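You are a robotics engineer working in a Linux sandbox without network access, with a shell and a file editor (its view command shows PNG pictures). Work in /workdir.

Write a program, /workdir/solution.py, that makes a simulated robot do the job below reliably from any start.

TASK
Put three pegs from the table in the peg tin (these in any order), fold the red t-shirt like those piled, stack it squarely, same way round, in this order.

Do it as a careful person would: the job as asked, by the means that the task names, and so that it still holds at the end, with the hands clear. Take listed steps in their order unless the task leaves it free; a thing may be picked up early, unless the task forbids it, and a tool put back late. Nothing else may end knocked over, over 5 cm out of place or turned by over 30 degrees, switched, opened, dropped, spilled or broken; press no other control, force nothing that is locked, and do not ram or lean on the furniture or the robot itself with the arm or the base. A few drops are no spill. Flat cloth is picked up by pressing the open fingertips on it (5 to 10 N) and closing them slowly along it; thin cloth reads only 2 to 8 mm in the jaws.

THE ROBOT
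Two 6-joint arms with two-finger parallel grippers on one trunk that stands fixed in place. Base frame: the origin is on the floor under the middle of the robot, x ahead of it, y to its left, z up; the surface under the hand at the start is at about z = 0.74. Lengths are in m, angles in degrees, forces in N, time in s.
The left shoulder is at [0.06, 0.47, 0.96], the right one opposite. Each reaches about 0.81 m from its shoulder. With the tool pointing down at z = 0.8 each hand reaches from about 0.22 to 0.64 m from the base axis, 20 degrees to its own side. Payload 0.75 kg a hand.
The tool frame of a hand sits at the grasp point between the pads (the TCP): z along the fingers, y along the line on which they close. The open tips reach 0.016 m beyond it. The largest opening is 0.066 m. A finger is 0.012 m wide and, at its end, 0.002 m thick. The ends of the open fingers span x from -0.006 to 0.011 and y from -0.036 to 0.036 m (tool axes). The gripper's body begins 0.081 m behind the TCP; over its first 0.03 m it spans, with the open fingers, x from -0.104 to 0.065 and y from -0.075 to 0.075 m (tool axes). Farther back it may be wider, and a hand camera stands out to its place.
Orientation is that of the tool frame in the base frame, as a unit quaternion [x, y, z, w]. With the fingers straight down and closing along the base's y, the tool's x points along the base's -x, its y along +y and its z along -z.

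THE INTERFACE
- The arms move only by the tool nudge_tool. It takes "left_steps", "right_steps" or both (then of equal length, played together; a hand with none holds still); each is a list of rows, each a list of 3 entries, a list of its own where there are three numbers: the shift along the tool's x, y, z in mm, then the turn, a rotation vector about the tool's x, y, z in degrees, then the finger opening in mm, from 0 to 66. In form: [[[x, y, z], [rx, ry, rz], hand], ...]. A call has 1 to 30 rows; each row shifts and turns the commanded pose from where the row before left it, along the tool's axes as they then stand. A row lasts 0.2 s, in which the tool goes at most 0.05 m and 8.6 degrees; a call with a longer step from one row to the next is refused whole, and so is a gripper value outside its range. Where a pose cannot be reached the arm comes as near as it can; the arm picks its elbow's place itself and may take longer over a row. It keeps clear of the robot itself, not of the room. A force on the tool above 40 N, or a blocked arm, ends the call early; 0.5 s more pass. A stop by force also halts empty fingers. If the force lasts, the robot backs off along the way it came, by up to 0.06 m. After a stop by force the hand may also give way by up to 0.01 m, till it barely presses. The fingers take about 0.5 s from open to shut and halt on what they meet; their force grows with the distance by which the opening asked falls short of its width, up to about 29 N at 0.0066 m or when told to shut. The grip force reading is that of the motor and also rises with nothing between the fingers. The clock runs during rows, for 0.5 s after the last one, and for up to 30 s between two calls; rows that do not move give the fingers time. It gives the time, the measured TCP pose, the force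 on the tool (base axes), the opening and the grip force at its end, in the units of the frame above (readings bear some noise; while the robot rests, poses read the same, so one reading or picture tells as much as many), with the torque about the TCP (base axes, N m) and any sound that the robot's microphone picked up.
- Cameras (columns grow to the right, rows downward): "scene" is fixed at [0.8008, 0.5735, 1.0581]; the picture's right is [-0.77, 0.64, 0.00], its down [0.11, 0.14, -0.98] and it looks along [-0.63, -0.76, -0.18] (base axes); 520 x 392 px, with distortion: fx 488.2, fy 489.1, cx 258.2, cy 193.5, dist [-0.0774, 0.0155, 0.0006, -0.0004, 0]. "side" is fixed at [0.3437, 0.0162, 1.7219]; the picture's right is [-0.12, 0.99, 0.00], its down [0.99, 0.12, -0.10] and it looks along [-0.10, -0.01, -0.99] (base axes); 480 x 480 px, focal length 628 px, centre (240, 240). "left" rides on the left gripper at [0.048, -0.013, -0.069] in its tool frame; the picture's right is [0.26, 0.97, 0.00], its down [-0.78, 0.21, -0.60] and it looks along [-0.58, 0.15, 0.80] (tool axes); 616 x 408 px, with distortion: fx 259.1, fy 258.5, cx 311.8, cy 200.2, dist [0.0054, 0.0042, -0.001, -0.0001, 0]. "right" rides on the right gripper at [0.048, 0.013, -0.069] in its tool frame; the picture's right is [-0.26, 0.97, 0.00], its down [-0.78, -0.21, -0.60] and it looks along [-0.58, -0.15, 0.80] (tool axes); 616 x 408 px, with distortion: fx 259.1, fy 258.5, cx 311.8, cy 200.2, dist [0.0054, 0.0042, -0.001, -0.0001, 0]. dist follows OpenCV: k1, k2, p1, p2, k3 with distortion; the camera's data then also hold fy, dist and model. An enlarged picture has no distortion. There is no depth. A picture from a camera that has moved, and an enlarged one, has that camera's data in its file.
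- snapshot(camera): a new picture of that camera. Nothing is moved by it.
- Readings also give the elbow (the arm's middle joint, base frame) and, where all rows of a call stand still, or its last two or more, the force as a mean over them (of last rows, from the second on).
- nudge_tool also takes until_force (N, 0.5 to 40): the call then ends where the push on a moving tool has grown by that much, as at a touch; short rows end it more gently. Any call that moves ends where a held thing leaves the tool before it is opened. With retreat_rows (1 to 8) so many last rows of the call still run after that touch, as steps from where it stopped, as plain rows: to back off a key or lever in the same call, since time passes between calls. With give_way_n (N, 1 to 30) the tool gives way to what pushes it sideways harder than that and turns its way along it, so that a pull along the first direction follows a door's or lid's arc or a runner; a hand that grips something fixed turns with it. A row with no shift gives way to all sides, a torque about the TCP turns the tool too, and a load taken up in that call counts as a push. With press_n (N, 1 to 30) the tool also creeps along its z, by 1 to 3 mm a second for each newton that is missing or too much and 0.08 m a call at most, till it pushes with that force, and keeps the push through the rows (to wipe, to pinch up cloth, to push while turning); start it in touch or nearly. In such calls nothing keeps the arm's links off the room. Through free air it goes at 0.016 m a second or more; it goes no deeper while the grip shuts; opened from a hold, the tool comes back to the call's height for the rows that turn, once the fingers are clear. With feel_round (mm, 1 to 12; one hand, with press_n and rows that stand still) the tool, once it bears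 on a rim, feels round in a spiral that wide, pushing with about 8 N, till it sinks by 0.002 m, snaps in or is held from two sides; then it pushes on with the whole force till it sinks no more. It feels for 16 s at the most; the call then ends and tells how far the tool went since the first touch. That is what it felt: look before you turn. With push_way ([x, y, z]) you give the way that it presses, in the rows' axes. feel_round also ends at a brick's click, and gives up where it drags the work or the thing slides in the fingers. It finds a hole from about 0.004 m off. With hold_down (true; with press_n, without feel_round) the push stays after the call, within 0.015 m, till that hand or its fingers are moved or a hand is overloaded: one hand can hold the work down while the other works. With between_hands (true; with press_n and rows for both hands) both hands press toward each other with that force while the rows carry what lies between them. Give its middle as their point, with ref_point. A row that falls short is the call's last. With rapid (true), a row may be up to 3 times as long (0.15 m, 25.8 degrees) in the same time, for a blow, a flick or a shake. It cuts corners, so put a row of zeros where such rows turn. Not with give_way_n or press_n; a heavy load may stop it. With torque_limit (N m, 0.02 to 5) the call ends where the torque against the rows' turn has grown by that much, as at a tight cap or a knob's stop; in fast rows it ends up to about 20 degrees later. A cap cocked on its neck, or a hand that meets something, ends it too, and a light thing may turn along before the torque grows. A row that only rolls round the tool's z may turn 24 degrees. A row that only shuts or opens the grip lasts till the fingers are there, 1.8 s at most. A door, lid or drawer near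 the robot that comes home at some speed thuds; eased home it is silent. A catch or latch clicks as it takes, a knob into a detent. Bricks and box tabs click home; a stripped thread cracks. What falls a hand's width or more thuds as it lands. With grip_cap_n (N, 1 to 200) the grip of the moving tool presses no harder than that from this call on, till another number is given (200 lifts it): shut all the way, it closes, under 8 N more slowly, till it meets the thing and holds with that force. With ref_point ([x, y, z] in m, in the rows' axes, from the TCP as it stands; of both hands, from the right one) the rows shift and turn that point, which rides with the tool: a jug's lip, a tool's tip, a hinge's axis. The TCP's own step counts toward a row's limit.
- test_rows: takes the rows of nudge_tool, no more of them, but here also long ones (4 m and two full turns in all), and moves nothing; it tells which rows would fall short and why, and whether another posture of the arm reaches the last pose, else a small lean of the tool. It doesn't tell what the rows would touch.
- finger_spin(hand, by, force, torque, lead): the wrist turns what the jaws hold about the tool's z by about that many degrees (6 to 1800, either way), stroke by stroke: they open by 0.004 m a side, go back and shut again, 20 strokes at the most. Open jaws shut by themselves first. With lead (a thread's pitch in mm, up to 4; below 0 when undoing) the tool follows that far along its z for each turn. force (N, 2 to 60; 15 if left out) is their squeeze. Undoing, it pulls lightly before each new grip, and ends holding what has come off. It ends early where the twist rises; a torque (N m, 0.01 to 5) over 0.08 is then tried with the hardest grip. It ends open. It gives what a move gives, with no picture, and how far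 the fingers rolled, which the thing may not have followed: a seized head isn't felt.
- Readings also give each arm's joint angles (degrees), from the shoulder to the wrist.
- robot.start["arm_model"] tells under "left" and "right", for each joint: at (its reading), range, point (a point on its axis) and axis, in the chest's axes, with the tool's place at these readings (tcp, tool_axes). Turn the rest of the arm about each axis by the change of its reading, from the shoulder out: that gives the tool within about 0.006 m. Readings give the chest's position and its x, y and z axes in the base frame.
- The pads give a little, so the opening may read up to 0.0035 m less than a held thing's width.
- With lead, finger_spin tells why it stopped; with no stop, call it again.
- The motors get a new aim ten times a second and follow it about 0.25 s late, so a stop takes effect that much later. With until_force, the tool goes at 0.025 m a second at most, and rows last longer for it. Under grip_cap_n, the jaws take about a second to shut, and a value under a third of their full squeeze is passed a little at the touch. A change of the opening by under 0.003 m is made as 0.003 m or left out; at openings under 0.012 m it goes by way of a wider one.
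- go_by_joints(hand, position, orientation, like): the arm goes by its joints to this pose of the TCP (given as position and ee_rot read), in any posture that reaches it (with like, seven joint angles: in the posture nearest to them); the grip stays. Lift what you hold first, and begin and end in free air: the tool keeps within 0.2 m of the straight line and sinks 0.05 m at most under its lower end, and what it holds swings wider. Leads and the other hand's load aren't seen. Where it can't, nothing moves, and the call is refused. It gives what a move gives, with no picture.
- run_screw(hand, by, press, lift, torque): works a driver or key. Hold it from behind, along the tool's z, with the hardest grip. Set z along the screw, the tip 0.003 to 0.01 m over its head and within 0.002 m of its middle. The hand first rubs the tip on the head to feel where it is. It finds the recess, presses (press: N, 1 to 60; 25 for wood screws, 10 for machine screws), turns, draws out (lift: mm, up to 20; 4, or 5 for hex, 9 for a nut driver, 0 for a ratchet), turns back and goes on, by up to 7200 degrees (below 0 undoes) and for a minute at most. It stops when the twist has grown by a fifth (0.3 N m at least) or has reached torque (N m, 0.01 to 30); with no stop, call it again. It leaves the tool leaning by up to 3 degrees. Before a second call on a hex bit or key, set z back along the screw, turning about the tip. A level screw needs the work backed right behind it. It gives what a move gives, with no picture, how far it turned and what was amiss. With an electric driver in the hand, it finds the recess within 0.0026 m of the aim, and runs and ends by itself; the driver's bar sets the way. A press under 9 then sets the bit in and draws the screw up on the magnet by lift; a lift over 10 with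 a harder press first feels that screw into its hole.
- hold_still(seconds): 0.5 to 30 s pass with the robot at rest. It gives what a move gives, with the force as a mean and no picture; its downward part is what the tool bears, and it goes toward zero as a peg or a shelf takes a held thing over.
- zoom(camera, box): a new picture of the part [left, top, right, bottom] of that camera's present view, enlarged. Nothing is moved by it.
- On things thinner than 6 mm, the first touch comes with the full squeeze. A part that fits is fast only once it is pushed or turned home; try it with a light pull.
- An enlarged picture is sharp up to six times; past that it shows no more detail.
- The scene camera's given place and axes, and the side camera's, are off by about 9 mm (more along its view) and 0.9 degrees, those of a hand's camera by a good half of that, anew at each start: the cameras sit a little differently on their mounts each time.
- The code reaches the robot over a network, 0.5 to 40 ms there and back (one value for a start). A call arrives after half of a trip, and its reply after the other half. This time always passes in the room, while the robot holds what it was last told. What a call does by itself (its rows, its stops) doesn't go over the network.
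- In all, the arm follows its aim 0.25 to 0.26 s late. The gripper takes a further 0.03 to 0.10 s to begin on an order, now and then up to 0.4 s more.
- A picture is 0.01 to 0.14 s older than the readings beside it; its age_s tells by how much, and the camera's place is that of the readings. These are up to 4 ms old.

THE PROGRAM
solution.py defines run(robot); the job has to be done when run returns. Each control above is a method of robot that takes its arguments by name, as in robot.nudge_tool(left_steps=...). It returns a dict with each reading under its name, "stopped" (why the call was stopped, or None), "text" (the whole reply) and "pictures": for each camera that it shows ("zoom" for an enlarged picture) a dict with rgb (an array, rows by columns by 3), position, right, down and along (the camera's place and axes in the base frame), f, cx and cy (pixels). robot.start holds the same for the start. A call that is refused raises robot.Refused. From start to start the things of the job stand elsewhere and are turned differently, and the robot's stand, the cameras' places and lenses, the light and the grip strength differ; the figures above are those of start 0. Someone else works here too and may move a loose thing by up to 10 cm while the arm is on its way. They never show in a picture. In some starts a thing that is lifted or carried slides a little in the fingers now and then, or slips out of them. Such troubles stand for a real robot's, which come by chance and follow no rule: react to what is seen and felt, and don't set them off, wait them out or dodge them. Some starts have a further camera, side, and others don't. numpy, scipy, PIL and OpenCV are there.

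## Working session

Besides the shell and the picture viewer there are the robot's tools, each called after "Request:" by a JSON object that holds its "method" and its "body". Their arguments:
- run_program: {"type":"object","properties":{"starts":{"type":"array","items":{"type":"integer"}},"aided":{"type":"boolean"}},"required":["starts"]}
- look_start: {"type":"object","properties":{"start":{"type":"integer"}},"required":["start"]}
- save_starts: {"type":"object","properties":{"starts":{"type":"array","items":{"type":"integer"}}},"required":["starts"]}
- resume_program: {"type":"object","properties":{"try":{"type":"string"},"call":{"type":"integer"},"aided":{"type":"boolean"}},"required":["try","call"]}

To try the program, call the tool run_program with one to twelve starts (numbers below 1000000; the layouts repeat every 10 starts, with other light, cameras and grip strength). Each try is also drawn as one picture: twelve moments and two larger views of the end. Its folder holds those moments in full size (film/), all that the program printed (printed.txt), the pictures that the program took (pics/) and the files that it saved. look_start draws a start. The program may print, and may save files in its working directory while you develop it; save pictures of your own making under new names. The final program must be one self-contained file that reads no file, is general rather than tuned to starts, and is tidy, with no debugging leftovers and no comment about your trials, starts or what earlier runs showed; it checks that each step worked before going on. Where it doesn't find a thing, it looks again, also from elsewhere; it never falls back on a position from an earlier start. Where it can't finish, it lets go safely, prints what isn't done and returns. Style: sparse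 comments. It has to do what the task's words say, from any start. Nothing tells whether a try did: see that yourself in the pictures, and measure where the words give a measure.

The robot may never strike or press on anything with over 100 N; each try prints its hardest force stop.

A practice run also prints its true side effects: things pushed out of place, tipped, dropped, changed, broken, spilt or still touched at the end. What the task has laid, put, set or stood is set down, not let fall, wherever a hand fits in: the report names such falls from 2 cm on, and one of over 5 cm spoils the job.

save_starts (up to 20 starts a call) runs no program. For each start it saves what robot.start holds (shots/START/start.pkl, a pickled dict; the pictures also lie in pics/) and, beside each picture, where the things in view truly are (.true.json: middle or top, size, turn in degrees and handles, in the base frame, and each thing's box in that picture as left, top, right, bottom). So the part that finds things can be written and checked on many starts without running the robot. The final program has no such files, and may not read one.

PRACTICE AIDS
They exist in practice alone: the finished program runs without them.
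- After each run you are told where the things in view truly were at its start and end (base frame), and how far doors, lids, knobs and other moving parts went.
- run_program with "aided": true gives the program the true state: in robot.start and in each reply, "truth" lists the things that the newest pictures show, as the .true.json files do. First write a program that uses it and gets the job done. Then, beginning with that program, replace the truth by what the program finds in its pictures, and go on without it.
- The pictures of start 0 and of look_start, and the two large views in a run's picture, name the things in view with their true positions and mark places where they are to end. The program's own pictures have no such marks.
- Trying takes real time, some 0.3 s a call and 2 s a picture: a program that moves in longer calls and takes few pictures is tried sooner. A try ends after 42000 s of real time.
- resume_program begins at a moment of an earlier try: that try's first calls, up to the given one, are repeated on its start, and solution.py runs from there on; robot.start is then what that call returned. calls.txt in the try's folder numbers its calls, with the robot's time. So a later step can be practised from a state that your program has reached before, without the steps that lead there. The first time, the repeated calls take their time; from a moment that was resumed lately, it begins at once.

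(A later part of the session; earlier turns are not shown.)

Request:
{"method": "run_program", "body": {"starts": [1,3], "aided": true}}

```text
start 1: the program ran to its end; ended at 210 s after 219 calls; force stops 0; side effects: none; picture: runs/008_start1/film.png
truly, at the start (base frame, m): peg middle [0.227, -0.165, 0.748], turned -128.0 degrees; peg tin top [0.693, -0.176, 0.744], turned -46.0 degrees; peg middle [0.265, -0.265, 0.748], turned 54.0 degrees; peg middle [0.33, -0.16, 0.748], turned 71.0 degrees; red t-shirt middle [0.376, 0.122, 0.773], its own corners (two of the hem, then the upper outer ends) [[0.3, 0.064, 0.742], [0.337, 0.237, 0.745], [0.393, 0.188, 0.741], [0.371, 0.101, 0.741]], the middle of its top edge [0.413, 0.178, 0.742], 18% lying open; peg jaw middle [0.319, -0.162, 0.748], turned to -0.0 degrees (shut 0.0, open 17.0); peg jaw middle [0.254, -0.263, 0.748], turned to -0.0 degrees (shut 0.0, open 17.0); peg jaw middle [0.238, -0.168, 0.748], turned to -0.0 degrees (shut 0.0, open 17.0); folded yellow t-shirt middle [0.427, -0.459, 0.771], turned -95.0 degrees; folded blue t-shirt middle [0.425, -0.472, 0.75], turned -97.0 degrees; peg tin middle [0.693, -0.176, 0.76], turned -46.0 degrees
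truly, at the end (base frame, m): peg middle [0.669, -0.156, 0.752], turned 13.0 degrees; peg tin top [0.69, -0.174, 0.744], turned -47.0 degrees; peg middle [0.71, -0.187, 0.752], turned 17.0 degrees; peg middle [0.227, -0.165, 0.748], turned -128.0 degrees; red t-shirt middle [0.376, 0.122, 0.773], its own corners (two of the hem, then the upper outer ends) [[0.3, 0.064, 0.742], [0.337, 0.237, 0.745], [0.393, 0.188, 0.741], [0.371, 0.101, 0.741]], the middle of its top edge [0.413, 0.178, 0.742], 18% lying open; peg jaw middle [0.661, -0.147, 0.752], turned to -0.0 degrees (shut 0.0, open 17.0); peg tin middle [0.69, -0.174, 0.76], turned -47.0 degrees; peg jaw middle [0.702, -0.179, 0.752], turned to -0.0 degrees (shut 0.0, open 17.0); folded yellow t-shirt middle [0.427, -0.459, 0.771], turned -95.0 degrees; folded blue t-shirt middle [0.425, -0.472, 0.75], turned -97.0 degrees; peg jaw middle [0.238, -0.168, 0.748], turned to -0.0 degrees (shut 0.0, open 17.0)
truly, parts that move: peg jaw turns from 0 (shut) to 17 (open) degrees: -0 at the start, -0 to -0 on the way, -0 at the end; peg jaw turns from 0 (shut) to 17 (open) degrees: -0 at the start, -0 to -0 on the way, -0 at the end; peg jaw turns from 0 (shut) to 17 (open) degrees: -0 at the start, -0 to -0 on the way, -0 at the end; peg jaw turns from 0 (shut) to 17 (open) degrees: -0 at the start, -0 to -0 on the way, -0 at the end; peg jaw turns from 0 (shut) to 17 (open) degrees: -0 at the start, -0 to -0 on the way, -0 at the end; peg jaw turns from 0 (shut) to 17 (open) degrees: -0 at the start, -0 to -0 on the way, -0 at the end; peg jaw turns from 0 (shut) to 17 (open) degrees: -0 at the start, -0 to -0 on the way, -0 at the end; peg jaw turns from 0 (shut) to 17 (open) degrees: -0 at the start, -0 to -0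 on the way, -0 at the end

start 3: the program ran to its end; ended at 126 s after 100 calls; force stops 0; side effects: none; picture: runs/008_start3/film.png
truly, at the start (base frame, m): peg middle [0.31, -0.234, 0.748], turned 17.0 degrees; peg tin top [0.441, -0.056, 0.744], turned -111.0 degrees; peg middle [0.259, -0.169, 0.748], turned -142.0 degrees; peg middle [0.325, -0.15, 0.748], turned -87.0 degrees; red t-shirt middle [0.429, 0.186, 0.773], its own corners (two of the hem, then the upper outer ends) [[0.35, 0.134, 0.742], [0.398, 0.304, 0.745], [0.451, 0.251, 0.741], [0.423, 0.165, 0.741]], the middle of its top edge [0.47, 0.239, 0.742], 18% lying open; peg tin middle [0.441, -0.056, 0.76], turned -111.0 degrees; peg jaw middle [0.335, -0.144, 0.748], turned to -0.0 degrees (shut 0.0, open 17.0); peg jaw middle [0.302, -0.225, 0.748], turned to -0.0 degrees (shut 0.0, open 17.0); peg jaw middle [0.269, -0.174, 0.748], turned to -0.0 degrees (shut 0.0, open 17.0); folded yellow t-shirt middle [0.42, -0.393, 0.771], turned -95.0 degrees; folded blue t-shirt middle [0.418, -0.406, 0.75], turned -98.0 degrees
truly, at the end (base frame, m): peg middle [0.434, -0.081, 0.752], turned -91.0 degrees; peg tin top [0.421, -0.092, 0.744], turned -104.0 degrees; peg middle [0.438, -0.082, 0.763], turned -93.0 degrees; peg middle [0.31, -0.234, 0.748], turned 17.0 degrees; red t-shirt middle [0.429, 0.186, 0.773], its own corners (two of the hem, then the upper outer ends) [[0.35, 0.134, 0.742], [0.398, 0.304, 0.745], [0.451, 0.251, 0.741], [0.423, 0.165, 0.741]], the middle of its top edge [0.47, 0.239, 0.742], 18% lying open; peg jaw middle [0.438, -0.077, 0.773], turned to -0.0 degrees (shut 0.0, open 17.0); peg jaw middle [0.302, -0.225, 0.748], turned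 to -0.0 degrees (shut 0.0, open 17.0); peg tin middle [0.421, -0.092, 0.76], turned -104.0 degrees; peg jaw middle [0.445, -0.076, 0.752], turned to -0.0 degrees (shut 0.0, open 17.0); folded yellow t-shirt middle [0.42, -0.393, 0.771], turned -95.0 degrees; folded blue t-shirt middle [0.418, -0.406, 0.75], turned -98.0 degrees
truly, parts that move: peg jaw turns from 0 (shut) to 17 (open) degrees: -0 at the start, -0 to -0 on the way, -0 at the end; peg jaw turns from 0 (shut) to 17 (open) degrees: -0 at the start, -0 to -0 on the way, -0 at the end; peg jaw turns from 0 (shut) to 17 (open) degrees: -0 at the start, -0 to -0 on the way, -0 at the end; peg jaw turns from 0 (shut) to 17 (open) degrees: -0 at the start, -0 to -0 on the way, -0 at the end; peg jaw turns from 0 (shut) to 17 (open) degrees: -0 at the start, -0 to -0 on the way, -0 at the end; peg jaw turns from 0 (shut) to 17 (open) degrees: -0 at the start, -0 to -0 on the way, -0 at the end; peg jaw turns from 0 (shut) to 17 (open) degrees: -0 at the start, -0 to -0 on the way, -0 at the end; peg jaw turns from 0 (shut) to 17 (open) degrees: -0 at the start, -0 to -0 on the way, -0 at the end
```

```bash
cd /workdir; head -c 7000 runs/008_start3/log.txt | cut -c1-190; echo ......; grep -v "^     " runs/008_start1/log.txt | cut -c1-210 | sed -n '7,50p'
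```

```text
#1 survey<experiment rows 4 t 1.4 real 4  
     l [0.26, 0.15, 1.07] [0.0, -8.0, -0.0] e [2.0, 3.0, -7.0] F [1.3, 1.1, -3.7] w 65.9 
     r [0.26, -0.15, 1.07] [0.0, -8.0, 0.0] e [1.0, -2.0, -1.0] F [-4.0, -6.2, -4.1] w 65.9
#4 survey<experiment rows 9 t 3.9 real 13  
     l [0.33, 0.28, 1.0] [-65.0, -0.0, -0.0] e [0.0, -3.0, -1.0] F [4.5, -4.5, 1.7] w 65.9 
     r [0.3, -0.42, 1.04] [0.0, -15.0, 0.0] e [2.0, 4.0, 1.0] F [4.6, 1.7, 2.3] w 65.9
#7 survey<experiment rows 8 t 6.4 real 23  
     l [0.47, 0.16, 1.0] [-90.0, -0.0, -5.0] e [-3.0, -0.0, 1.0] F [-8.7, 5.6, -4.1] w 65.9 
     r [0.46, -0.36, 1.03] [60.0, -0.0, -0.0] e [-2.0, -1.0, -2.0] F [-5.9, -1.5, -3.2] w 65.9
#10 survey<experiment rows 14 t 9.8 real 34  
     l [0.42, 0.12, 0.95] [-30.0, -0.0, -0.0] e [2.0, 1.0, 4.0] F [3.2, -1.9, 2.1] w 65.9 
     r [0.4, -0.2, 1.0] [-45.0, -0.0, -0.0] e [-2.0, -2.0, 0.0] F [-6.1, -5.5, -2.4] w 65.9
#13 survey<experiment rows 9 t 12.4 real 43  
     l [0.3, 0.24, 1.08] [-30.0, -10.0, 6.0] e [-0.0, -2.0, -4.0] F [4.8, -5.1, 1.6] w 65.9 
     r [0.42, -0.26, 1.03] [15.0, -17.0, -5.0] e [-2.0, 1.0, -0.0] F [-8.1, -5.0, -2.9] w 65.9
left [-0.755 -0.037 -0.061  0.802 -2.406 -0.949 -0.023 -0.195 -0.012] [-0.003 -0.001  0.001]
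right [-1.464 -0.216 -0.108  2.593  0.862 -0.048 -0.536  0.391  0.032] [ 0.002 -0.002 -0.004]
pile [ 0.415 -0.395 -4.635] 0.221 0.183 0.778 tin [ 4.4400e-01 -5.6000e-02  6.8816e+01] pegs [ 0.263 -0.172 36.479] [ 0.33  -0.149 91.736] [ 0.307 -0.23  16.008] [ 0.185 -0.307 80.244] [ 0.2
#17 pick_peg<stow_pegs rows 8 t 30.3 real 103  
     l [0.358, 0.244, 1.04] [-74.0, 0.0, 0.0] e [-2.0, -3.0, -1.0] F [5.8, -5.0, 2.2] w 65.9 
     r [0.263, -0.172, 0.8] [36.0, -0.0, 0.0] e [2.0, 4.0, 8.0] F [0.5, 1.3, 2.1] w 65.9
#19 pick_peg<stow_pegs rows 5 t 31.9 real 108  
     r [0.262, -0.177, 0.744] [38.0, -0.0, 0.0] e [2.0, 6.0, 6.0] F [0.5, 1.7, 2.0] w 38.4
#20 pick_peg<stow_pegs rows 7 t 34.0 real 116  
     r [0.262, -0.177, 0.769] [38.0, -0.0, 0.0] e [-0.0, 1.0, -2.0] F [2.8, 3.6, -3.4] w 14.7
#21 place_peg<stow_pegs rows 8 t 36.2 real 124  
     r [0.462, -0.055, 0.794] [84.0, -0.0, 0.0] e [-2.0, 0.0, 1.0] F [-8.1, -9.5, 1.3] w 14.7
#23 place_peg<stow_pegs rows 5 t 38.0 real 132  
     r [0.464, -0.054, 0.754] [84.0, -0.0, 0.0] e [1.0, 4.0, 6.0] F [0.9, 1.1, 1.4] w 14.7
#24 place_peg<stow_pegs rows 6 t 39.9 real 136  
     r [0.464, -0.054, 0.84] [84.0, -0.0, 0.0] e [-5.0, -2.0, -17.0] F [-0.5, -0.6, -3.4] w 23.5
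#26 pick_peg<stow_pegs rows 5 t 41.6 real 142  
     l [0.357, 0.245, 1.04] [-74.0, 0.0, 0.0] e [-1.0, -2.0, -2.0] F [4.8, -4.2, 2.5] w 65.9 
     r [0.33, -0.149, 0.8] [92.0, -0.0, 0.0] e [1.0, 4.0, 7.0] F [0.8, 0.6, 1.4] w 65.9
#28 pick_peg<stow_pegs rows 5 t 43.2 real 148  
     r [0.331, -0.153, 0.744] [94.0, -0.0, 0.0] e [1.0, 5.0, 5.0] F [-0.2, 0.3, 2.5] w 38.0
#29 pick_peg<stow_pegs rows 7 t 45.6 real 155  
     r [0.331, -0.153, 0.769] [94.0, -0.0, 0.0] e [-3.0, -1.0, -6.0] F [0.9, 2.3, -2.1] w 14.5
#30 place_peg<stow_pegs rows 6 t 47.4 real 162  
     r [0.426, -0.057, 0.794] [83.0, -0.0, 0.0] e [-4.0, 3.0, 1.0] F [-5.9, -7.5, 0.8] w 14.5
#32 place_peg<stow_pegs rows 7 t 49.8 real 171  
     r [0.435, -0.037, 0.794] [46.0, -0.0, 0.0] e [-0.0, 0.0, 2.0] F [-7.6, -9.3, 1.1] w 14.5
#34 place_peg<stow_pegs rows 7 t 52.0 real 180  
     r [0.427, -0.057, 0.794] [84.0, -0.0, 0.0] e [-3.0, 1.0, -11.0] F [7.2, 9.2, -2.6] w 14.5
#36 set_peg_down<place_peg rows 9 t 54.8 real 192  
     r [0.32, -0.15, 0.746] [51.0, -0.0, 0.0] e [4.0, 5.0, 7.0] F [0.8, 0.8, 2.2] w 37.8
#37 look_at<seek_tin rows 8 t 56.9 real 198  
     l [0.351, 0.248, 1.04] [-76.0, 0.0, 0.0] e [1.0, -1.0, -1.0] F [4.9, -4.4, 3.0] w 65.9 
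     r [0.362, -0.127, 1.02] [49.0, -10.0, -11.0] e [-3.0, 0.0, 2.0] F [-6.4, -7.1, -3.7] w 65.9
#40 count_pegs<stow_pegs rows 10 t 59.8 real 208  
     l [0.27, 0.11, 1.07] [-0.0, -8.0, 0.0] e [-0.0, 4.0, -1.0] F [-5.1, 6.7, -4.3] w 65.9 
     r [0.27, -0.23, 1.07] [0.0, -8.0, -0.0] e [1.0, 5.0, -0.0] F [3.9, 4.4, 2.8] w 65.9
#44 pick_peg<stow_pegs rows 11 t 63.0 real 221  
     l [0.348, 0.207, 1.04] [-77.0, 0.0, 0.0] e [-0.0, -2.0, -2.0] F [5.3, -5.9, 2.4] w 65.9 
     r [0.31, -0.151, 0.8] [29.0, -0.0, 0.0] e [5.0, 3.0, 6.0] F [1.3, 1.5, 1.6] w 65.9
#46 pick_peg<stow_pegs rows 5 t 64.6 real 225  
     r [0.303, -0.154, 0.744] [30.0, -0.0, 0.0] e [5.0, 4.0, 6.0] F [0.9, 0.6, 2.3] w 37.6
#47 pick_peg<stow_pegs rows 7 t 66.8 real 231  
     r [0.303, -0.154, 0.769] [30.0, -0.0, 0.0] e [1.0, -1.0, -3.0] F [2.1, 2.1, -3.9] w 14.9
#48 place_peg<stow_pegs rows 10 t 69.4 real 240  
     r [0.403, -0.097, 0.794] [90.0, -0.0, 0.0] e [-3.0, 1.0, 2.0] F [-5.9, -6.9, 1.1] w 14.9
#50 place_peg<stow_pegs rows 14 t 73.0 real 252  
     r [0.442, -0.098, 0.794] [-0.0, -0.0, 0.0] e [-4.0, 1.0, 2.0] F [-6.9, -6.4, 1.4] w 14.9
#52 place_peg<stow_pegs rows 14 t 76.6 real 265  
     r [0.438, -0.088, 0.794] [90.0, -0.0, 0.0] e [2.0, -1.0, 1.0] F [-4.3, -3.5, 0.8] w 14.9
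#54 place_peg<stow_pegs rows 5 t 78.3 real 274  
     r [0.436, -0.087, 0.754] [90.0, -0.0, 0.0] e [6.0, 4.0, 16.0] F [-1.3, -1.5, 12.1] w 14.9
#55 place_peg<stow_pegs rows 6 t 80.0 real 280  
     r [0.436, -0.087, 0.84] [90.0, -0.0, 0.0] e [-4.0, -4.0, -16.0] F [-0.7, -0.2, -3.5] w 23.9
#56 look_at<seek_tin rows 6 t 81.7 real 284  
     l [0.348, 0.208, 1.04] [-77.0, 0.0, 0.0] e [-0.0, -2.0, -3.0] F [3.6, -3.3, 1.7] w 65.9 
     r [0.351, -0.165, 1.02] [46.0, -10.0, -11.0] e [3.0, -1.0, -8.0] F [-0.2, -1.0, -3.9] w 65.9
#59 count_pegs<stow_pegs rows 10 t 84.6 real 292  
     l [0.27, 0.11, 1.07] [-0.0, -8.0, 0.0] e [1.0, 4.0, 1.0] F [-4.0, 7.3, -4.0] w 65.9 
     r [0.27, -0.23, 1.07] [0.0, -8.0, -0.0] e [1.0, 3.0, 0.0] F [4.6, 5.2, 1.9] w 65.9
stowed True
   PEEK pegs {'centre': [0.429, 0.186, 0.773], 'top_z': 0.843, 'own_corners': [[0.35, 0.134, 0.742], [0.398, 0.304, 0.745], [0.451, 0.251, 0.741], [0.423, 0.165, 0.741]], 'lies_open': 0.18, 
#64 look_at<seek_tin rows 10 t 87.5 real 303  
     l [0.348, 0.207, 1.04] [-77.0, 0.0, 0.0] e [0.0, -3.0, -1.0] F [5.3, -6.3, 3.3] w 65.9 
     r [0.351, -0.166, 1.02] [46.0, -10.0, -11.0] e [-0.0, -3.0, 1.0] F [-5.6, -7.5, -2.5] w 65.9
#67 slide_tin<park_tin rows 10 t 90.5 real 312  
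     r [0.374, -0.151, 0.804] [-15.0, -0.0, 0.0] e [0.0, 5.0, 6.0] F [2.1, 0.8, 2.5] w 65.9
#70 slide_tin<park_tin rows 5 t 92.3 real 319  
     r [0.374, -0.156, 0.764] [-15.0, -0.0, 0.0] e [1.0, 5.0, 7.0] F [1.2, 1.4, 2.3] w 30.4
#71 slide_tin<park_tin rows 5 t 93.8 real 323  
     r [0.374, -0.156, 0.764] [-15.0, -0.0, 0.0] e [0.0, 4.0, 6.0] F [0.4, 0.6, 3.5] w 2.1
#72 slide_tin<park_tin rows 15 t 97.3 real 336  
     r [0.634, -0.333, 0.764] [-15.0, -0.0, 0.0] e [-1.0, 12.0, 8.0] F [-14.4, -2.3, 6.8] w 2.1
#73 slide_tin<park_tin rows 5 t 99.1 real 342  
     r [0.634, -0.333, 0.84] [-15.0, -0.0, 0.0] e [-6.0, 3.0, -20.0] F [-0.9, 0.6, -3.2] w 24.1
#74 look_at<seek_tin rows 5 t 100.6 real 345  
     l [0.452, 0.17
......
right [ 0.261  0.042 -0.115  0.769 -1.063 -0.668 -0.144 -0.047 -0.026] [-0.001  0.    -0.001]
pile [ 0.429 -0.458 -2.49 ] 0.221 0.182 0.778 tin [  0.693  -0.168 135.129] pegs [ 0.232 -0.165 52.064] [ 0.263 -0.261 54.802] [ 0.326 -0.158 71.997]
#17 pick_peg<stow_pegs rows 10 t 30.3 real 102  
#19 pick_peg<stow_pegs rows 5 t 32.0 real 107  
#20 pick_peg<stow_pegs rows 7 t 34.4 real 116  
#21 place_peg<stow_pegs rows 10 t 37.3 real 127  
#23 place_peg<stow_pegs rows 5 t 39.1 real 133  
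#24 place_peg<stow_pegs rows 6 t 41.9 real 142  
#25 peg_grip<pick_peg right hand would fall short: row 4 (row 4: the arm would meet the robot's body; short by 0.011 m and 0.0 degrees; no clear posture reaches the last po
#27 pick_peg<stow_pegs rows 11 t 45.0 real 151  
#29 pick_peg<stow_pegs rows 5 t 46.6 real 156  
#30 pick_peg<stow_pegs rows 7 t 49.0 real 164  
#31 place_peg<stow_pegs rows 12 t 52.1 real 177  
#33 place_peg<stow_pegs rows 5 t 53.9 real 185  
#34 place_peg<stow_pegs rows 6 t 56.7 real 193  
#35 peg_grip<pick_peg right hand would fall short: row 4 (row 4: the arm would meet the robot's body; short by 0.038 m and 0.0 degrees; no clear posture reaches the last po
#36 peg_grip<pick_peg right hand would fall short: row 4 (row 4: the arm would meet the robot's body; short by 0.01 m and 0.0 degrees; no clear posture reaches the last pos
#38 pick_peg<stow_pegs rows 12 t 59.9 real 202  
#40 pick_peg<stow_pegs rows 5 t 61.0 real 207  
#41 pick_peg<stow_pegs rows 2 t 61.9 real 210  
#42 look_at<seek_tin rows 11 t 65.0 real 219  
#45 count_pegs<stow_pegs rows 8 t 67.5 real 228  
#48 peg_grip<pick_peg right hand would fall short: row 3 (row 3: the arm would meet the robot's body; short by 0.021 m and 0.0 degrees; no clear posture reaches the last po
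#49 peg_grip<pick_peg right hand would fall short: row 3 (row 3: the arm would meet the robot's body; short by 0.01 m and 0.0 degrees; no clear posture reaches the last pos
#51 pick_peg<stow_pegs rows 9 t 70.3 real 239  
#53 pick_peg<stow_pegs rows 5 t 72.0 real 244  
#54 pick_peg<stow_pegs rows 2 t 72.9 real 247  
#55 look_at<seek_tin rows 12 t 76.0 real 254  
#58 count_pegs<stow_pegs rows 8 t 78.4 real 263  
#61 peg_grip<pick_peg right hand would fall short: row 3 (row 3: the arm would meet the robot's body; short by 0.021 m and 0.0 degrees; no clear posture reaches the last po
#62 peg_grip<pick_peg right hand would fall short: row 3 (row 3: the arm would meet the robot's body; short by 0.01 m and 0.0 degrees; no clear posture reaches the last pos
#64 pick_peg<stow_pegs rows 9 t 81.2 real 272  
#66 pick_peg<stow_pegs rows 5 t 82.9 real 277  
#67 pick_peg<stow_pegs rows 2 t 83.8 real 279  
#68 look_at<seek_tin rows 11 t 86.8 real 286  
#71 count_pegs<stow_pegs rows 8 t 89.3 real 294  
#74 peg_grip<pick_peg right hand would fall short: row 3 (row 3: the arm would meet the robot's body; short by 0.02 m and 0.0 degrees; no clear posture reaches the last pos
#75 peg_grip<pick_peg right hand would fall short: row 3 (row 3: the arm would meet the robot's body; short by 0.01 m and 0.0 degrees; no clear posture reaches the last pos
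#77 pick_peg<stow_pegs rows 9 t 92.2 real 304  
#79 pick_peg<stow_pegs rows 5 t 93.9 real 309 FAILED None 
#80 pick_peg<stow_pegs rows 3 t 94.8 real 311  
#81 look_at<seek_tin rows 12 t 97.7 real 318  
#84 count_pegs<stow_pegs rows 8 t 100.2 real 325  
#87 peg_grip<pick_peg right hand would fall short: row 3 (row 3: the arm would meet the robot's body; short by 0.052 m and 1.0 degrees; no clear posture reaches the last po
```

```bash
cd /workdir; ls -la . src dev runs | head -120
```

```text
.:
total 84
drwxr-xr-x  9 agent agent  4096 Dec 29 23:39 .
drwxr-xr-x 22 root  root   4096 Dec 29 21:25 ..
drwxr-xr-x  2 agent agent  4096 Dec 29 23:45 dev
drwxr-xr-x  2 agent agent  4096 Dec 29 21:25 pics
drwxr-xr-x 36 agent agent  4096 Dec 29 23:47 runs
drwxr-xr-x 42 agent agent  4096 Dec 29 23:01 shots
-rw-r--r--  1 agent agent 43778 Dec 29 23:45 solution.py
drwxr-xr-x  2 agent agent  4096 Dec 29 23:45 src
drwxr-xr-x  3 agent agent  4096 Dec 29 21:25 start0
drwxr-xr-x  3 agent agent  4096 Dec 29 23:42 tmp

dev:
total 56
drwxr-xr-x 2 agent agent 4096 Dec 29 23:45 .
drwxr-xr-x 9 agent agent 4096 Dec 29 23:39 ..
-rw-r--r-- 1 agent agent 3119 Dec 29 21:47 base0.py
-rw-r--r-- 1 agent agent 4385 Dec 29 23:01 base1.py
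-rwxr-xr-x 1 agent agent  221 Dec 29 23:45 build.sh
-rw-r--r-- 1 agent agent  781 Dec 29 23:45 exp8.py
-rw-r--r-- 1 agent agent 1734 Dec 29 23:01 fake.py
-rw-r--r-- 1 agent agent  471 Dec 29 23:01 ids.py
-rw-r--r-- 1 agent agent  707 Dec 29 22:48 sheet.py
-rw-r--r-- 1 agent agent 1173 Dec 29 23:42 show.py
-rw-r--r-- 1 agent agent 2652 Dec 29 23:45 spy.py
-rw-r--r-- 1 agent agent 6491 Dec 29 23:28 vis0.py

runs:
total 144
drwxr-xr-x 36 agent agent 4096 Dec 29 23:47 .
drwxr-xr-x  9 agent agent 4096 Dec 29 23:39 ..
drwxr-xr-x  3 agent agent 4096 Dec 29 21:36 002_start1
drwxr-xr-x  4 agent agent 4096 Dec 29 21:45 003_start0
drwxr-xr-x  4 agent agent 4096 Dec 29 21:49 004_start0
drwxr-xr-x  4 agent agent 4096 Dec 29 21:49 004_start1
drwxr-xr-x  4 agent agent 4096 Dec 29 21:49 004_start2
drwxr-xr-x  4 agent agent 4096 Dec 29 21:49 004_start3
drwxr-xr-x  4 agent agent 4096 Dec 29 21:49 004_start4
drwxr-xr-x  4 agent agent 4096 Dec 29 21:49 004_start9
drwxr-xr-x  4 agent agent 4096 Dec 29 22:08 005_start0
drwxr-xr-x  4 agent agent 4096 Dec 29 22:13 005_start1
drwxr-xr-x  4 agent agent 4096 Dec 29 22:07 005_start11
drwxr-xr-x  4 agent agent 4096 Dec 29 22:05 005_start12
drwxr-xr-x  4 agent agent 4096 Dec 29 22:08 005_start14
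drwxr-xr-x  4 agent agent 4096 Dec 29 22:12 005_start16
drwxr-xr-x  4 agent agent 4096 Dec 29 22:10 005_start19
drwxr-xr-x  4 agent agent 4096 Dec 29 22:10 005_start2
drwxr-xr-x  4 agent agent 4096 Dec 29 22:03 005_start4
drwxr-xr-x  4 agent agent 4096 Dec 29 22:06 005_start6
drwxr-xr-x  4 agent agent 4096 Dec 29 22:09 005_start8
drwxr-xr-x  4 agent agent 4096 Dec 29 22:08 005_start9
drwxr-xr-x  4 agent agent 4096 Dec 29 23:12 007_start1
drwxr-xr-x  4 agent agent 4096 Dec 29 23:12 007_start11
drwxr-xr-x  4 agent agent 4096 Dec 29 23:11 007_start12
drwxr-xr-x  4 agent agent 4096 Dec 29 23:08 007_start14
drwxr-xr-x  4 agent agent 4096 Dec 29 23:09 007_start19
drwxr-xr-x  4 agent agent 4096 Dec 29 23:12 007_start2
drwxr-xr-x  4 agent agent 4096 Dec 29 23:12 007_start21
drwxr-xr-x  4 agent agent 4096 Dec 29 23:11 007_start22
drwxr-xr-x  4 agent agent 4096 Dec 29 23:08 007_start24
drwxr-xr-x  4 agent agent 4096 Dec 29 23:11 007_start29
drwxr-xr-x  4 agent agent 4096 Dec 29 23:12 007_start4
drwxr-xr-x  4 agent agent 4096 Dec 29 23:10 007_start9
drwxr-xr-x  4 agent agent 4096 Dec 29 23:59 008_start1
drwxr-xr-x  4 agent agent 4096 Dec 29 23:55 008_start3

src:
total 52
drwxr-xr-x 2 agent agent  4096 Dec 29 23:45 .
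drwxr-xr-x 9 agent agent  4096 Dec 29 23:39 ..
-rw-r--r-- 1 agent agent  9760 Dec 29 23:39 a_core.py
-rw-r--r-- 1 agent agent 15339 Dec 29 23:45 b_vision.py
-rw-r--r-- 1 agent agent 14775 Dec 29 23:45 c_pegs.py
```

```bash
cd /workdir; cat src/a_core.py
```

```text
"""Puts the pegs in the tin, then folds the red t-shirt and stacks it on the pile.

A pose is [x, y, z, yaw, lean_x, lean_y] of the point between the fingertips. With yaw 0 the
fingers close along y; the lean (degrees) is the way they point off the vertical.
A place is [x, y, angle] of a thing on the table.
"""
import cv2
import numpy as np
from scipy import ndimage
from scipy.optimize import minimize
from scipy.spatial.transform import Rotation

HANDS = ("left", "right")
SIDE = {"left": 1, "right": -1}
TABLE = 0.74
TIP = np.array([0.002, 0.0, 0.016])
DOWN = np.diag([-1.0, 1.0, -1.0])
UP = np.array([0.0, 0.0, 1.0, 0.0, 0.0, 0.0])
OPEN = 66.0


class GiveUp(Exception):
    pass


def norm(v):
    return np.linalg.norm(v, axis=-1)


def unit(v):
    return v / norm(v)


def way(degrees):
    return np.stack([np.cos(np.radians(degrees)), np.sin(np.radians(degrees))], -1)


def bearing(v):
    return np.degrees(np.arctan2(v[..., 1], v[..., 0]))


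def wrap(angle, about=0.0, period=360.0):
    return (angle - about + period / 2) % period - period / 2 + about


def spin(vector):
    return cv2.Rodrigues(np.asarray(vector, float))[0]


def to_table(place, points):
    c, s = way(place[2])
    return np.asarray(points, float) @ [[c, s], [-s, c]] + place[:2]


def to_thing(place, points):
    c, s = way(place[2])
    return (np.asarray(points, float) - place[:2]) @ [[c, -s], [s, c]]


def pose(xy, z, yaw, lean=0.0, toward=None):
    return np.r_[xy[0], xy[1], z, yaw, lean * way(yaw if toward is None else toward)]


def raised(p, z):
    return np.r_[p[:2], z, p[3:]]


def frame(p):
    """The TCP and the tool's axes for a pose."""
    axes = spin(np.radians([p[5], -p[4], 0])) @ spin([0, 0, np.radians(p[3])]) @ DOWN
    return p[:3] - axes @ TIP, axes


# ---------------------------------------------------------------- arms

class Arm:
    """An arm's geometry, with the offsets of its six joints and of its camera's mount."""

    def __init__(self, name, start):
        model = start["arm_model"][name]
        points = np.array(model["point"])
        self.shoulder = points[1] + start["chest position"]
        self.upper = norm(points[3] - points[1])
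        self.fore = norm(points[5] - points[3])
        self.hand = norm(model["tcp"] - points[5])
        self.offsets = np.zeros(12)

    def heading(self, xy):
        return bearing(np.asarray(xy)[..., :2] - self.shoulder[:2])

    def radius(self, xy):
        return norm(np.asarray(xy)[..., :2] - self.shoulder[:2])

    def joints(self, tcp, axes):
        """A point on each joint's axis, and the axes."""
        wrist = tcp - self.hand * axes[:, 2]
        reach = wrist - self.shoulder
        across = unit(np.cross([0, 0, 1], reach))
        cosine = (self.upper ** 2 + reach @ reach - self.fore ** 2) / (2 * self.upper * norm(reach))
        elbow = self.shoulder + self.upper * spin(-across * np.arccos(min(cosine, 1))) @ unit(reach)
        fore = unit(wrist - elbow)
        bend = np.cross(fore, axes[:, 2])
        bend = unit(bend * np.sign(bend @ across) + 0.02 * across)
        return (np.array([self.shoulder, self.shoulder, elbow, wrist, wrist, wrist]),
                np.array([[0, 0, 1], across, across, fore, bend, axes[:, 2]]))

    def bend(self, tcp, axes, sign=1):
        """The turn and shift that take the hand from as read to as it is (or back, with -1)."""
        turn, shift = np.eye(3), np.zeros(3)
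        for point, axis, angle in zip(*self.joints(tcp, axes), sign * self.offsets):
            step = spin(axis * angle)
            turn, shift = turn @ step, turn @ (point - step @ point) + shift
        return turn, shift

    def command(self, p):
        tcp, axes = frame(p)
        turn, shift = self.bend(tcp, axes, -1)
        return turn @ tcp + shift, turn @ axes

    def true_pose(self, tcp, axes):
        turn, shift = self.bend(tcp, axes)
        tcp, axes = turn @ tcp + shift, turn @ axes
        lean = np.degrees(np.arccos(min(-axes[2, 2], 1))) * way(bearing(axes[:, 2]))
        upright = spin(np.radians([-lean[1], lean[0], 0])) @ axes
        yaw = wrap(bearing(-upright[:, 0]), self.heading(tcp - self.hand * axes[:, 2]))
        return np.r_[tcp + axes @ TIP, yaw, lean]

    def reaches(self, p, margin=0.008):
        tcp, axes = self.command(p)
        (_, _, elbow, wrist, _, _), (_, _, _, fore, _, along) = self.joints(tcp, axes)
        return (norm(wrist - self.shoulder) < self.upper + self.fore - 0.002 - margin
                and elbow[2] - self.shoulder[2] > self.upper * np.cos(np.radians(79))
                and fore @ along > np.cos(np.radians(122))
                and abs(p[3] - self.heading(wrist)) < 160)

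    def leaning(self, xy, z, yaw, least=0, most=46, toward=None):
        """The most upright pose there that is in reach, or None."""
        poses = (pose(xy, z, yaw, lean, toward) for lean in range(int(least), most, 2))
        return next((p for p in poses if self.reaches(p)), None)


def leg(poses=None, grip=None, speed=0.22, rows=1):
    """A part of a move: the poses and openings to end with, by hand."""
    return poses or {}, grip or {}, speed, rows


class Body:
    """Moves the hands between true poses and takes their pictures."""

    def __init__(self, robot):
        self.robot = robot
        self.now = robot.start
        self.arm = {h: Arm(h, robot.start) for h in HANDS}
        self.sent = {h: self.reading(h) for h in HANDS}
        self.grip = {h: OPEN for h in HANDS}

    def reading(self, hand):
        return (np.array(self.now[hand + "_position"]),
                Rotation.from_quat(self.now[hand + "_ee_rot"]).as_matrix())

    def at(self, hand):
        return self.arm[hand].true_pose(*self.reading(hand))

    def aim(self, hand):
        return self.arm[hand].true_pose(*self.sent[hand])

    def width(self, hand):
        return self.now[hand + "_gripper_width"]

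    def lag(self, hand):
        """What must be added to a pose to make up for the joints' friction."""
        return np.r_[np.clip((self.aim(hand) - self.at(hand))[:2], -0.012, 0.012), 0, 0, 0, 0]

    def plan(self, legs, stride=1):
        """For each hand that moves, its rows, each with the command that it ends at."""
        hands = [h for h in HANDS if any(h in poses or h in grip for poses, grip, _, _ in legs)]
        aim = {h: self.aim(h) for h in hands}
        sent, opening = dict(self.sent), dict(self.grip)
        plan = {h: [] for h in hands}
        for poses, grip, speed, count in legs:
            goal = {h: poses.get(h, aim[h]) for h in hands}
            for h in hands:
                change = goal[h] - aim[h]
                count = max(count, norm(change[:3]) / (0.2 * speed * stride))
                count = max(count, norm(change[3:]) / (7.8 * stride))
            count = int(np.ceil(count))
            for h in hands:
                widths = np.linspace(opening[h], grip.get(h, opening[h]), count + 1)
                for p, width in zip(np.linspace(aim[h], goal[h], count + 1)[1:], widths[1:]):
                    (was, axes), (tcp, new) = sent[h], self.arm[h].command(p)
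                    shift = 1000 * (tcp - was) @ axes
                    turn = np.degrees(Rotation.from_matrix(axes.T @ new).as_rotvec())
                    if stride == 1:
                        shift *= min(1, 49.5 / (norm(shift) + 1e-9))
                        turn *= min(1, 8.5 / (norm(turn) + 1e-9))
                    sent[h] = was + axes @ shift / 1000, axes @ spin(np.radians(turn))
                    plan[h].append(([shift.tolist(), turn.tolist(), float(width)], sent[h]))
                aim[h], opening[h] = goal[h], widths[-1]
        return plan

    def can(self, *legs):
        rows = {h + "_steps": [row for row, _ in rows][:30] for h, rows in self.plan(legs, 4).items()}
        try:
            return "fall short" not in self.robot.test_rows(**rows)["text"]
        except self.robot.Refused:
            return False

    def move(self, *legs, **options):
        """Plays the legs; False if the move was stopped or fell short."""
        plan = self.plan(legs)
        for first in range(0, len(next(iter(plan.values()))), 30):
            part = {h: rows[first:first + 30] for h, rows in plan.items()}
            try:
                self.now = self.robot.nudge_tool(
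                    **{h + "_steps": [row for row, _ in rows] for h, rows in part.items()}, **options)
            except self.robot.Refused:
                return False
            arrived = not self.now["stopped"]
            for h, rows in part.items():
                (_, _, self.grip[h]), self.sent[h] = rows[-1]
                (tcp, axes), (aim, wanted) = self.reading(h), self.sent[h]
                arrived &= norm(tcp - aim) < 0.04 and np.trace(axes.T @ wanted) > 2.97
            if not arrived:
                for h in part:
                    self.sent[h] = self.reading(h)
                    if self.width(h) > 0.025:
                        self.grip[h] = min(1000 * self.width(h), OPEN)
                return False
        return True

    def travel(self, poses, grip=None, height=TABLE + 0.1):
        """Goes to the poses, keeping the fingertips above that height on the way."""
        legs = []
        if any(self.aim(h)[2] < height - 0.01 for h in poses):
            legs.append(leg({h: raised(self.aim(h), max(height, self.aim(h)[2])) for h in poses}))
        legs.append(leg({h: raised(p, max(height, p[2])) for h, p in poses.items()}, grip))
        if any(p[2] < height for p in poses.values()):
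            legs.append(leg(poses))
        return self.move(*legs)

    def look(self, hands=HANDS):
        return [View(self.robot.snapshot(camera=h)["pictures"][h], self.arm[h], self.reading(h))
                for h in hands]
```

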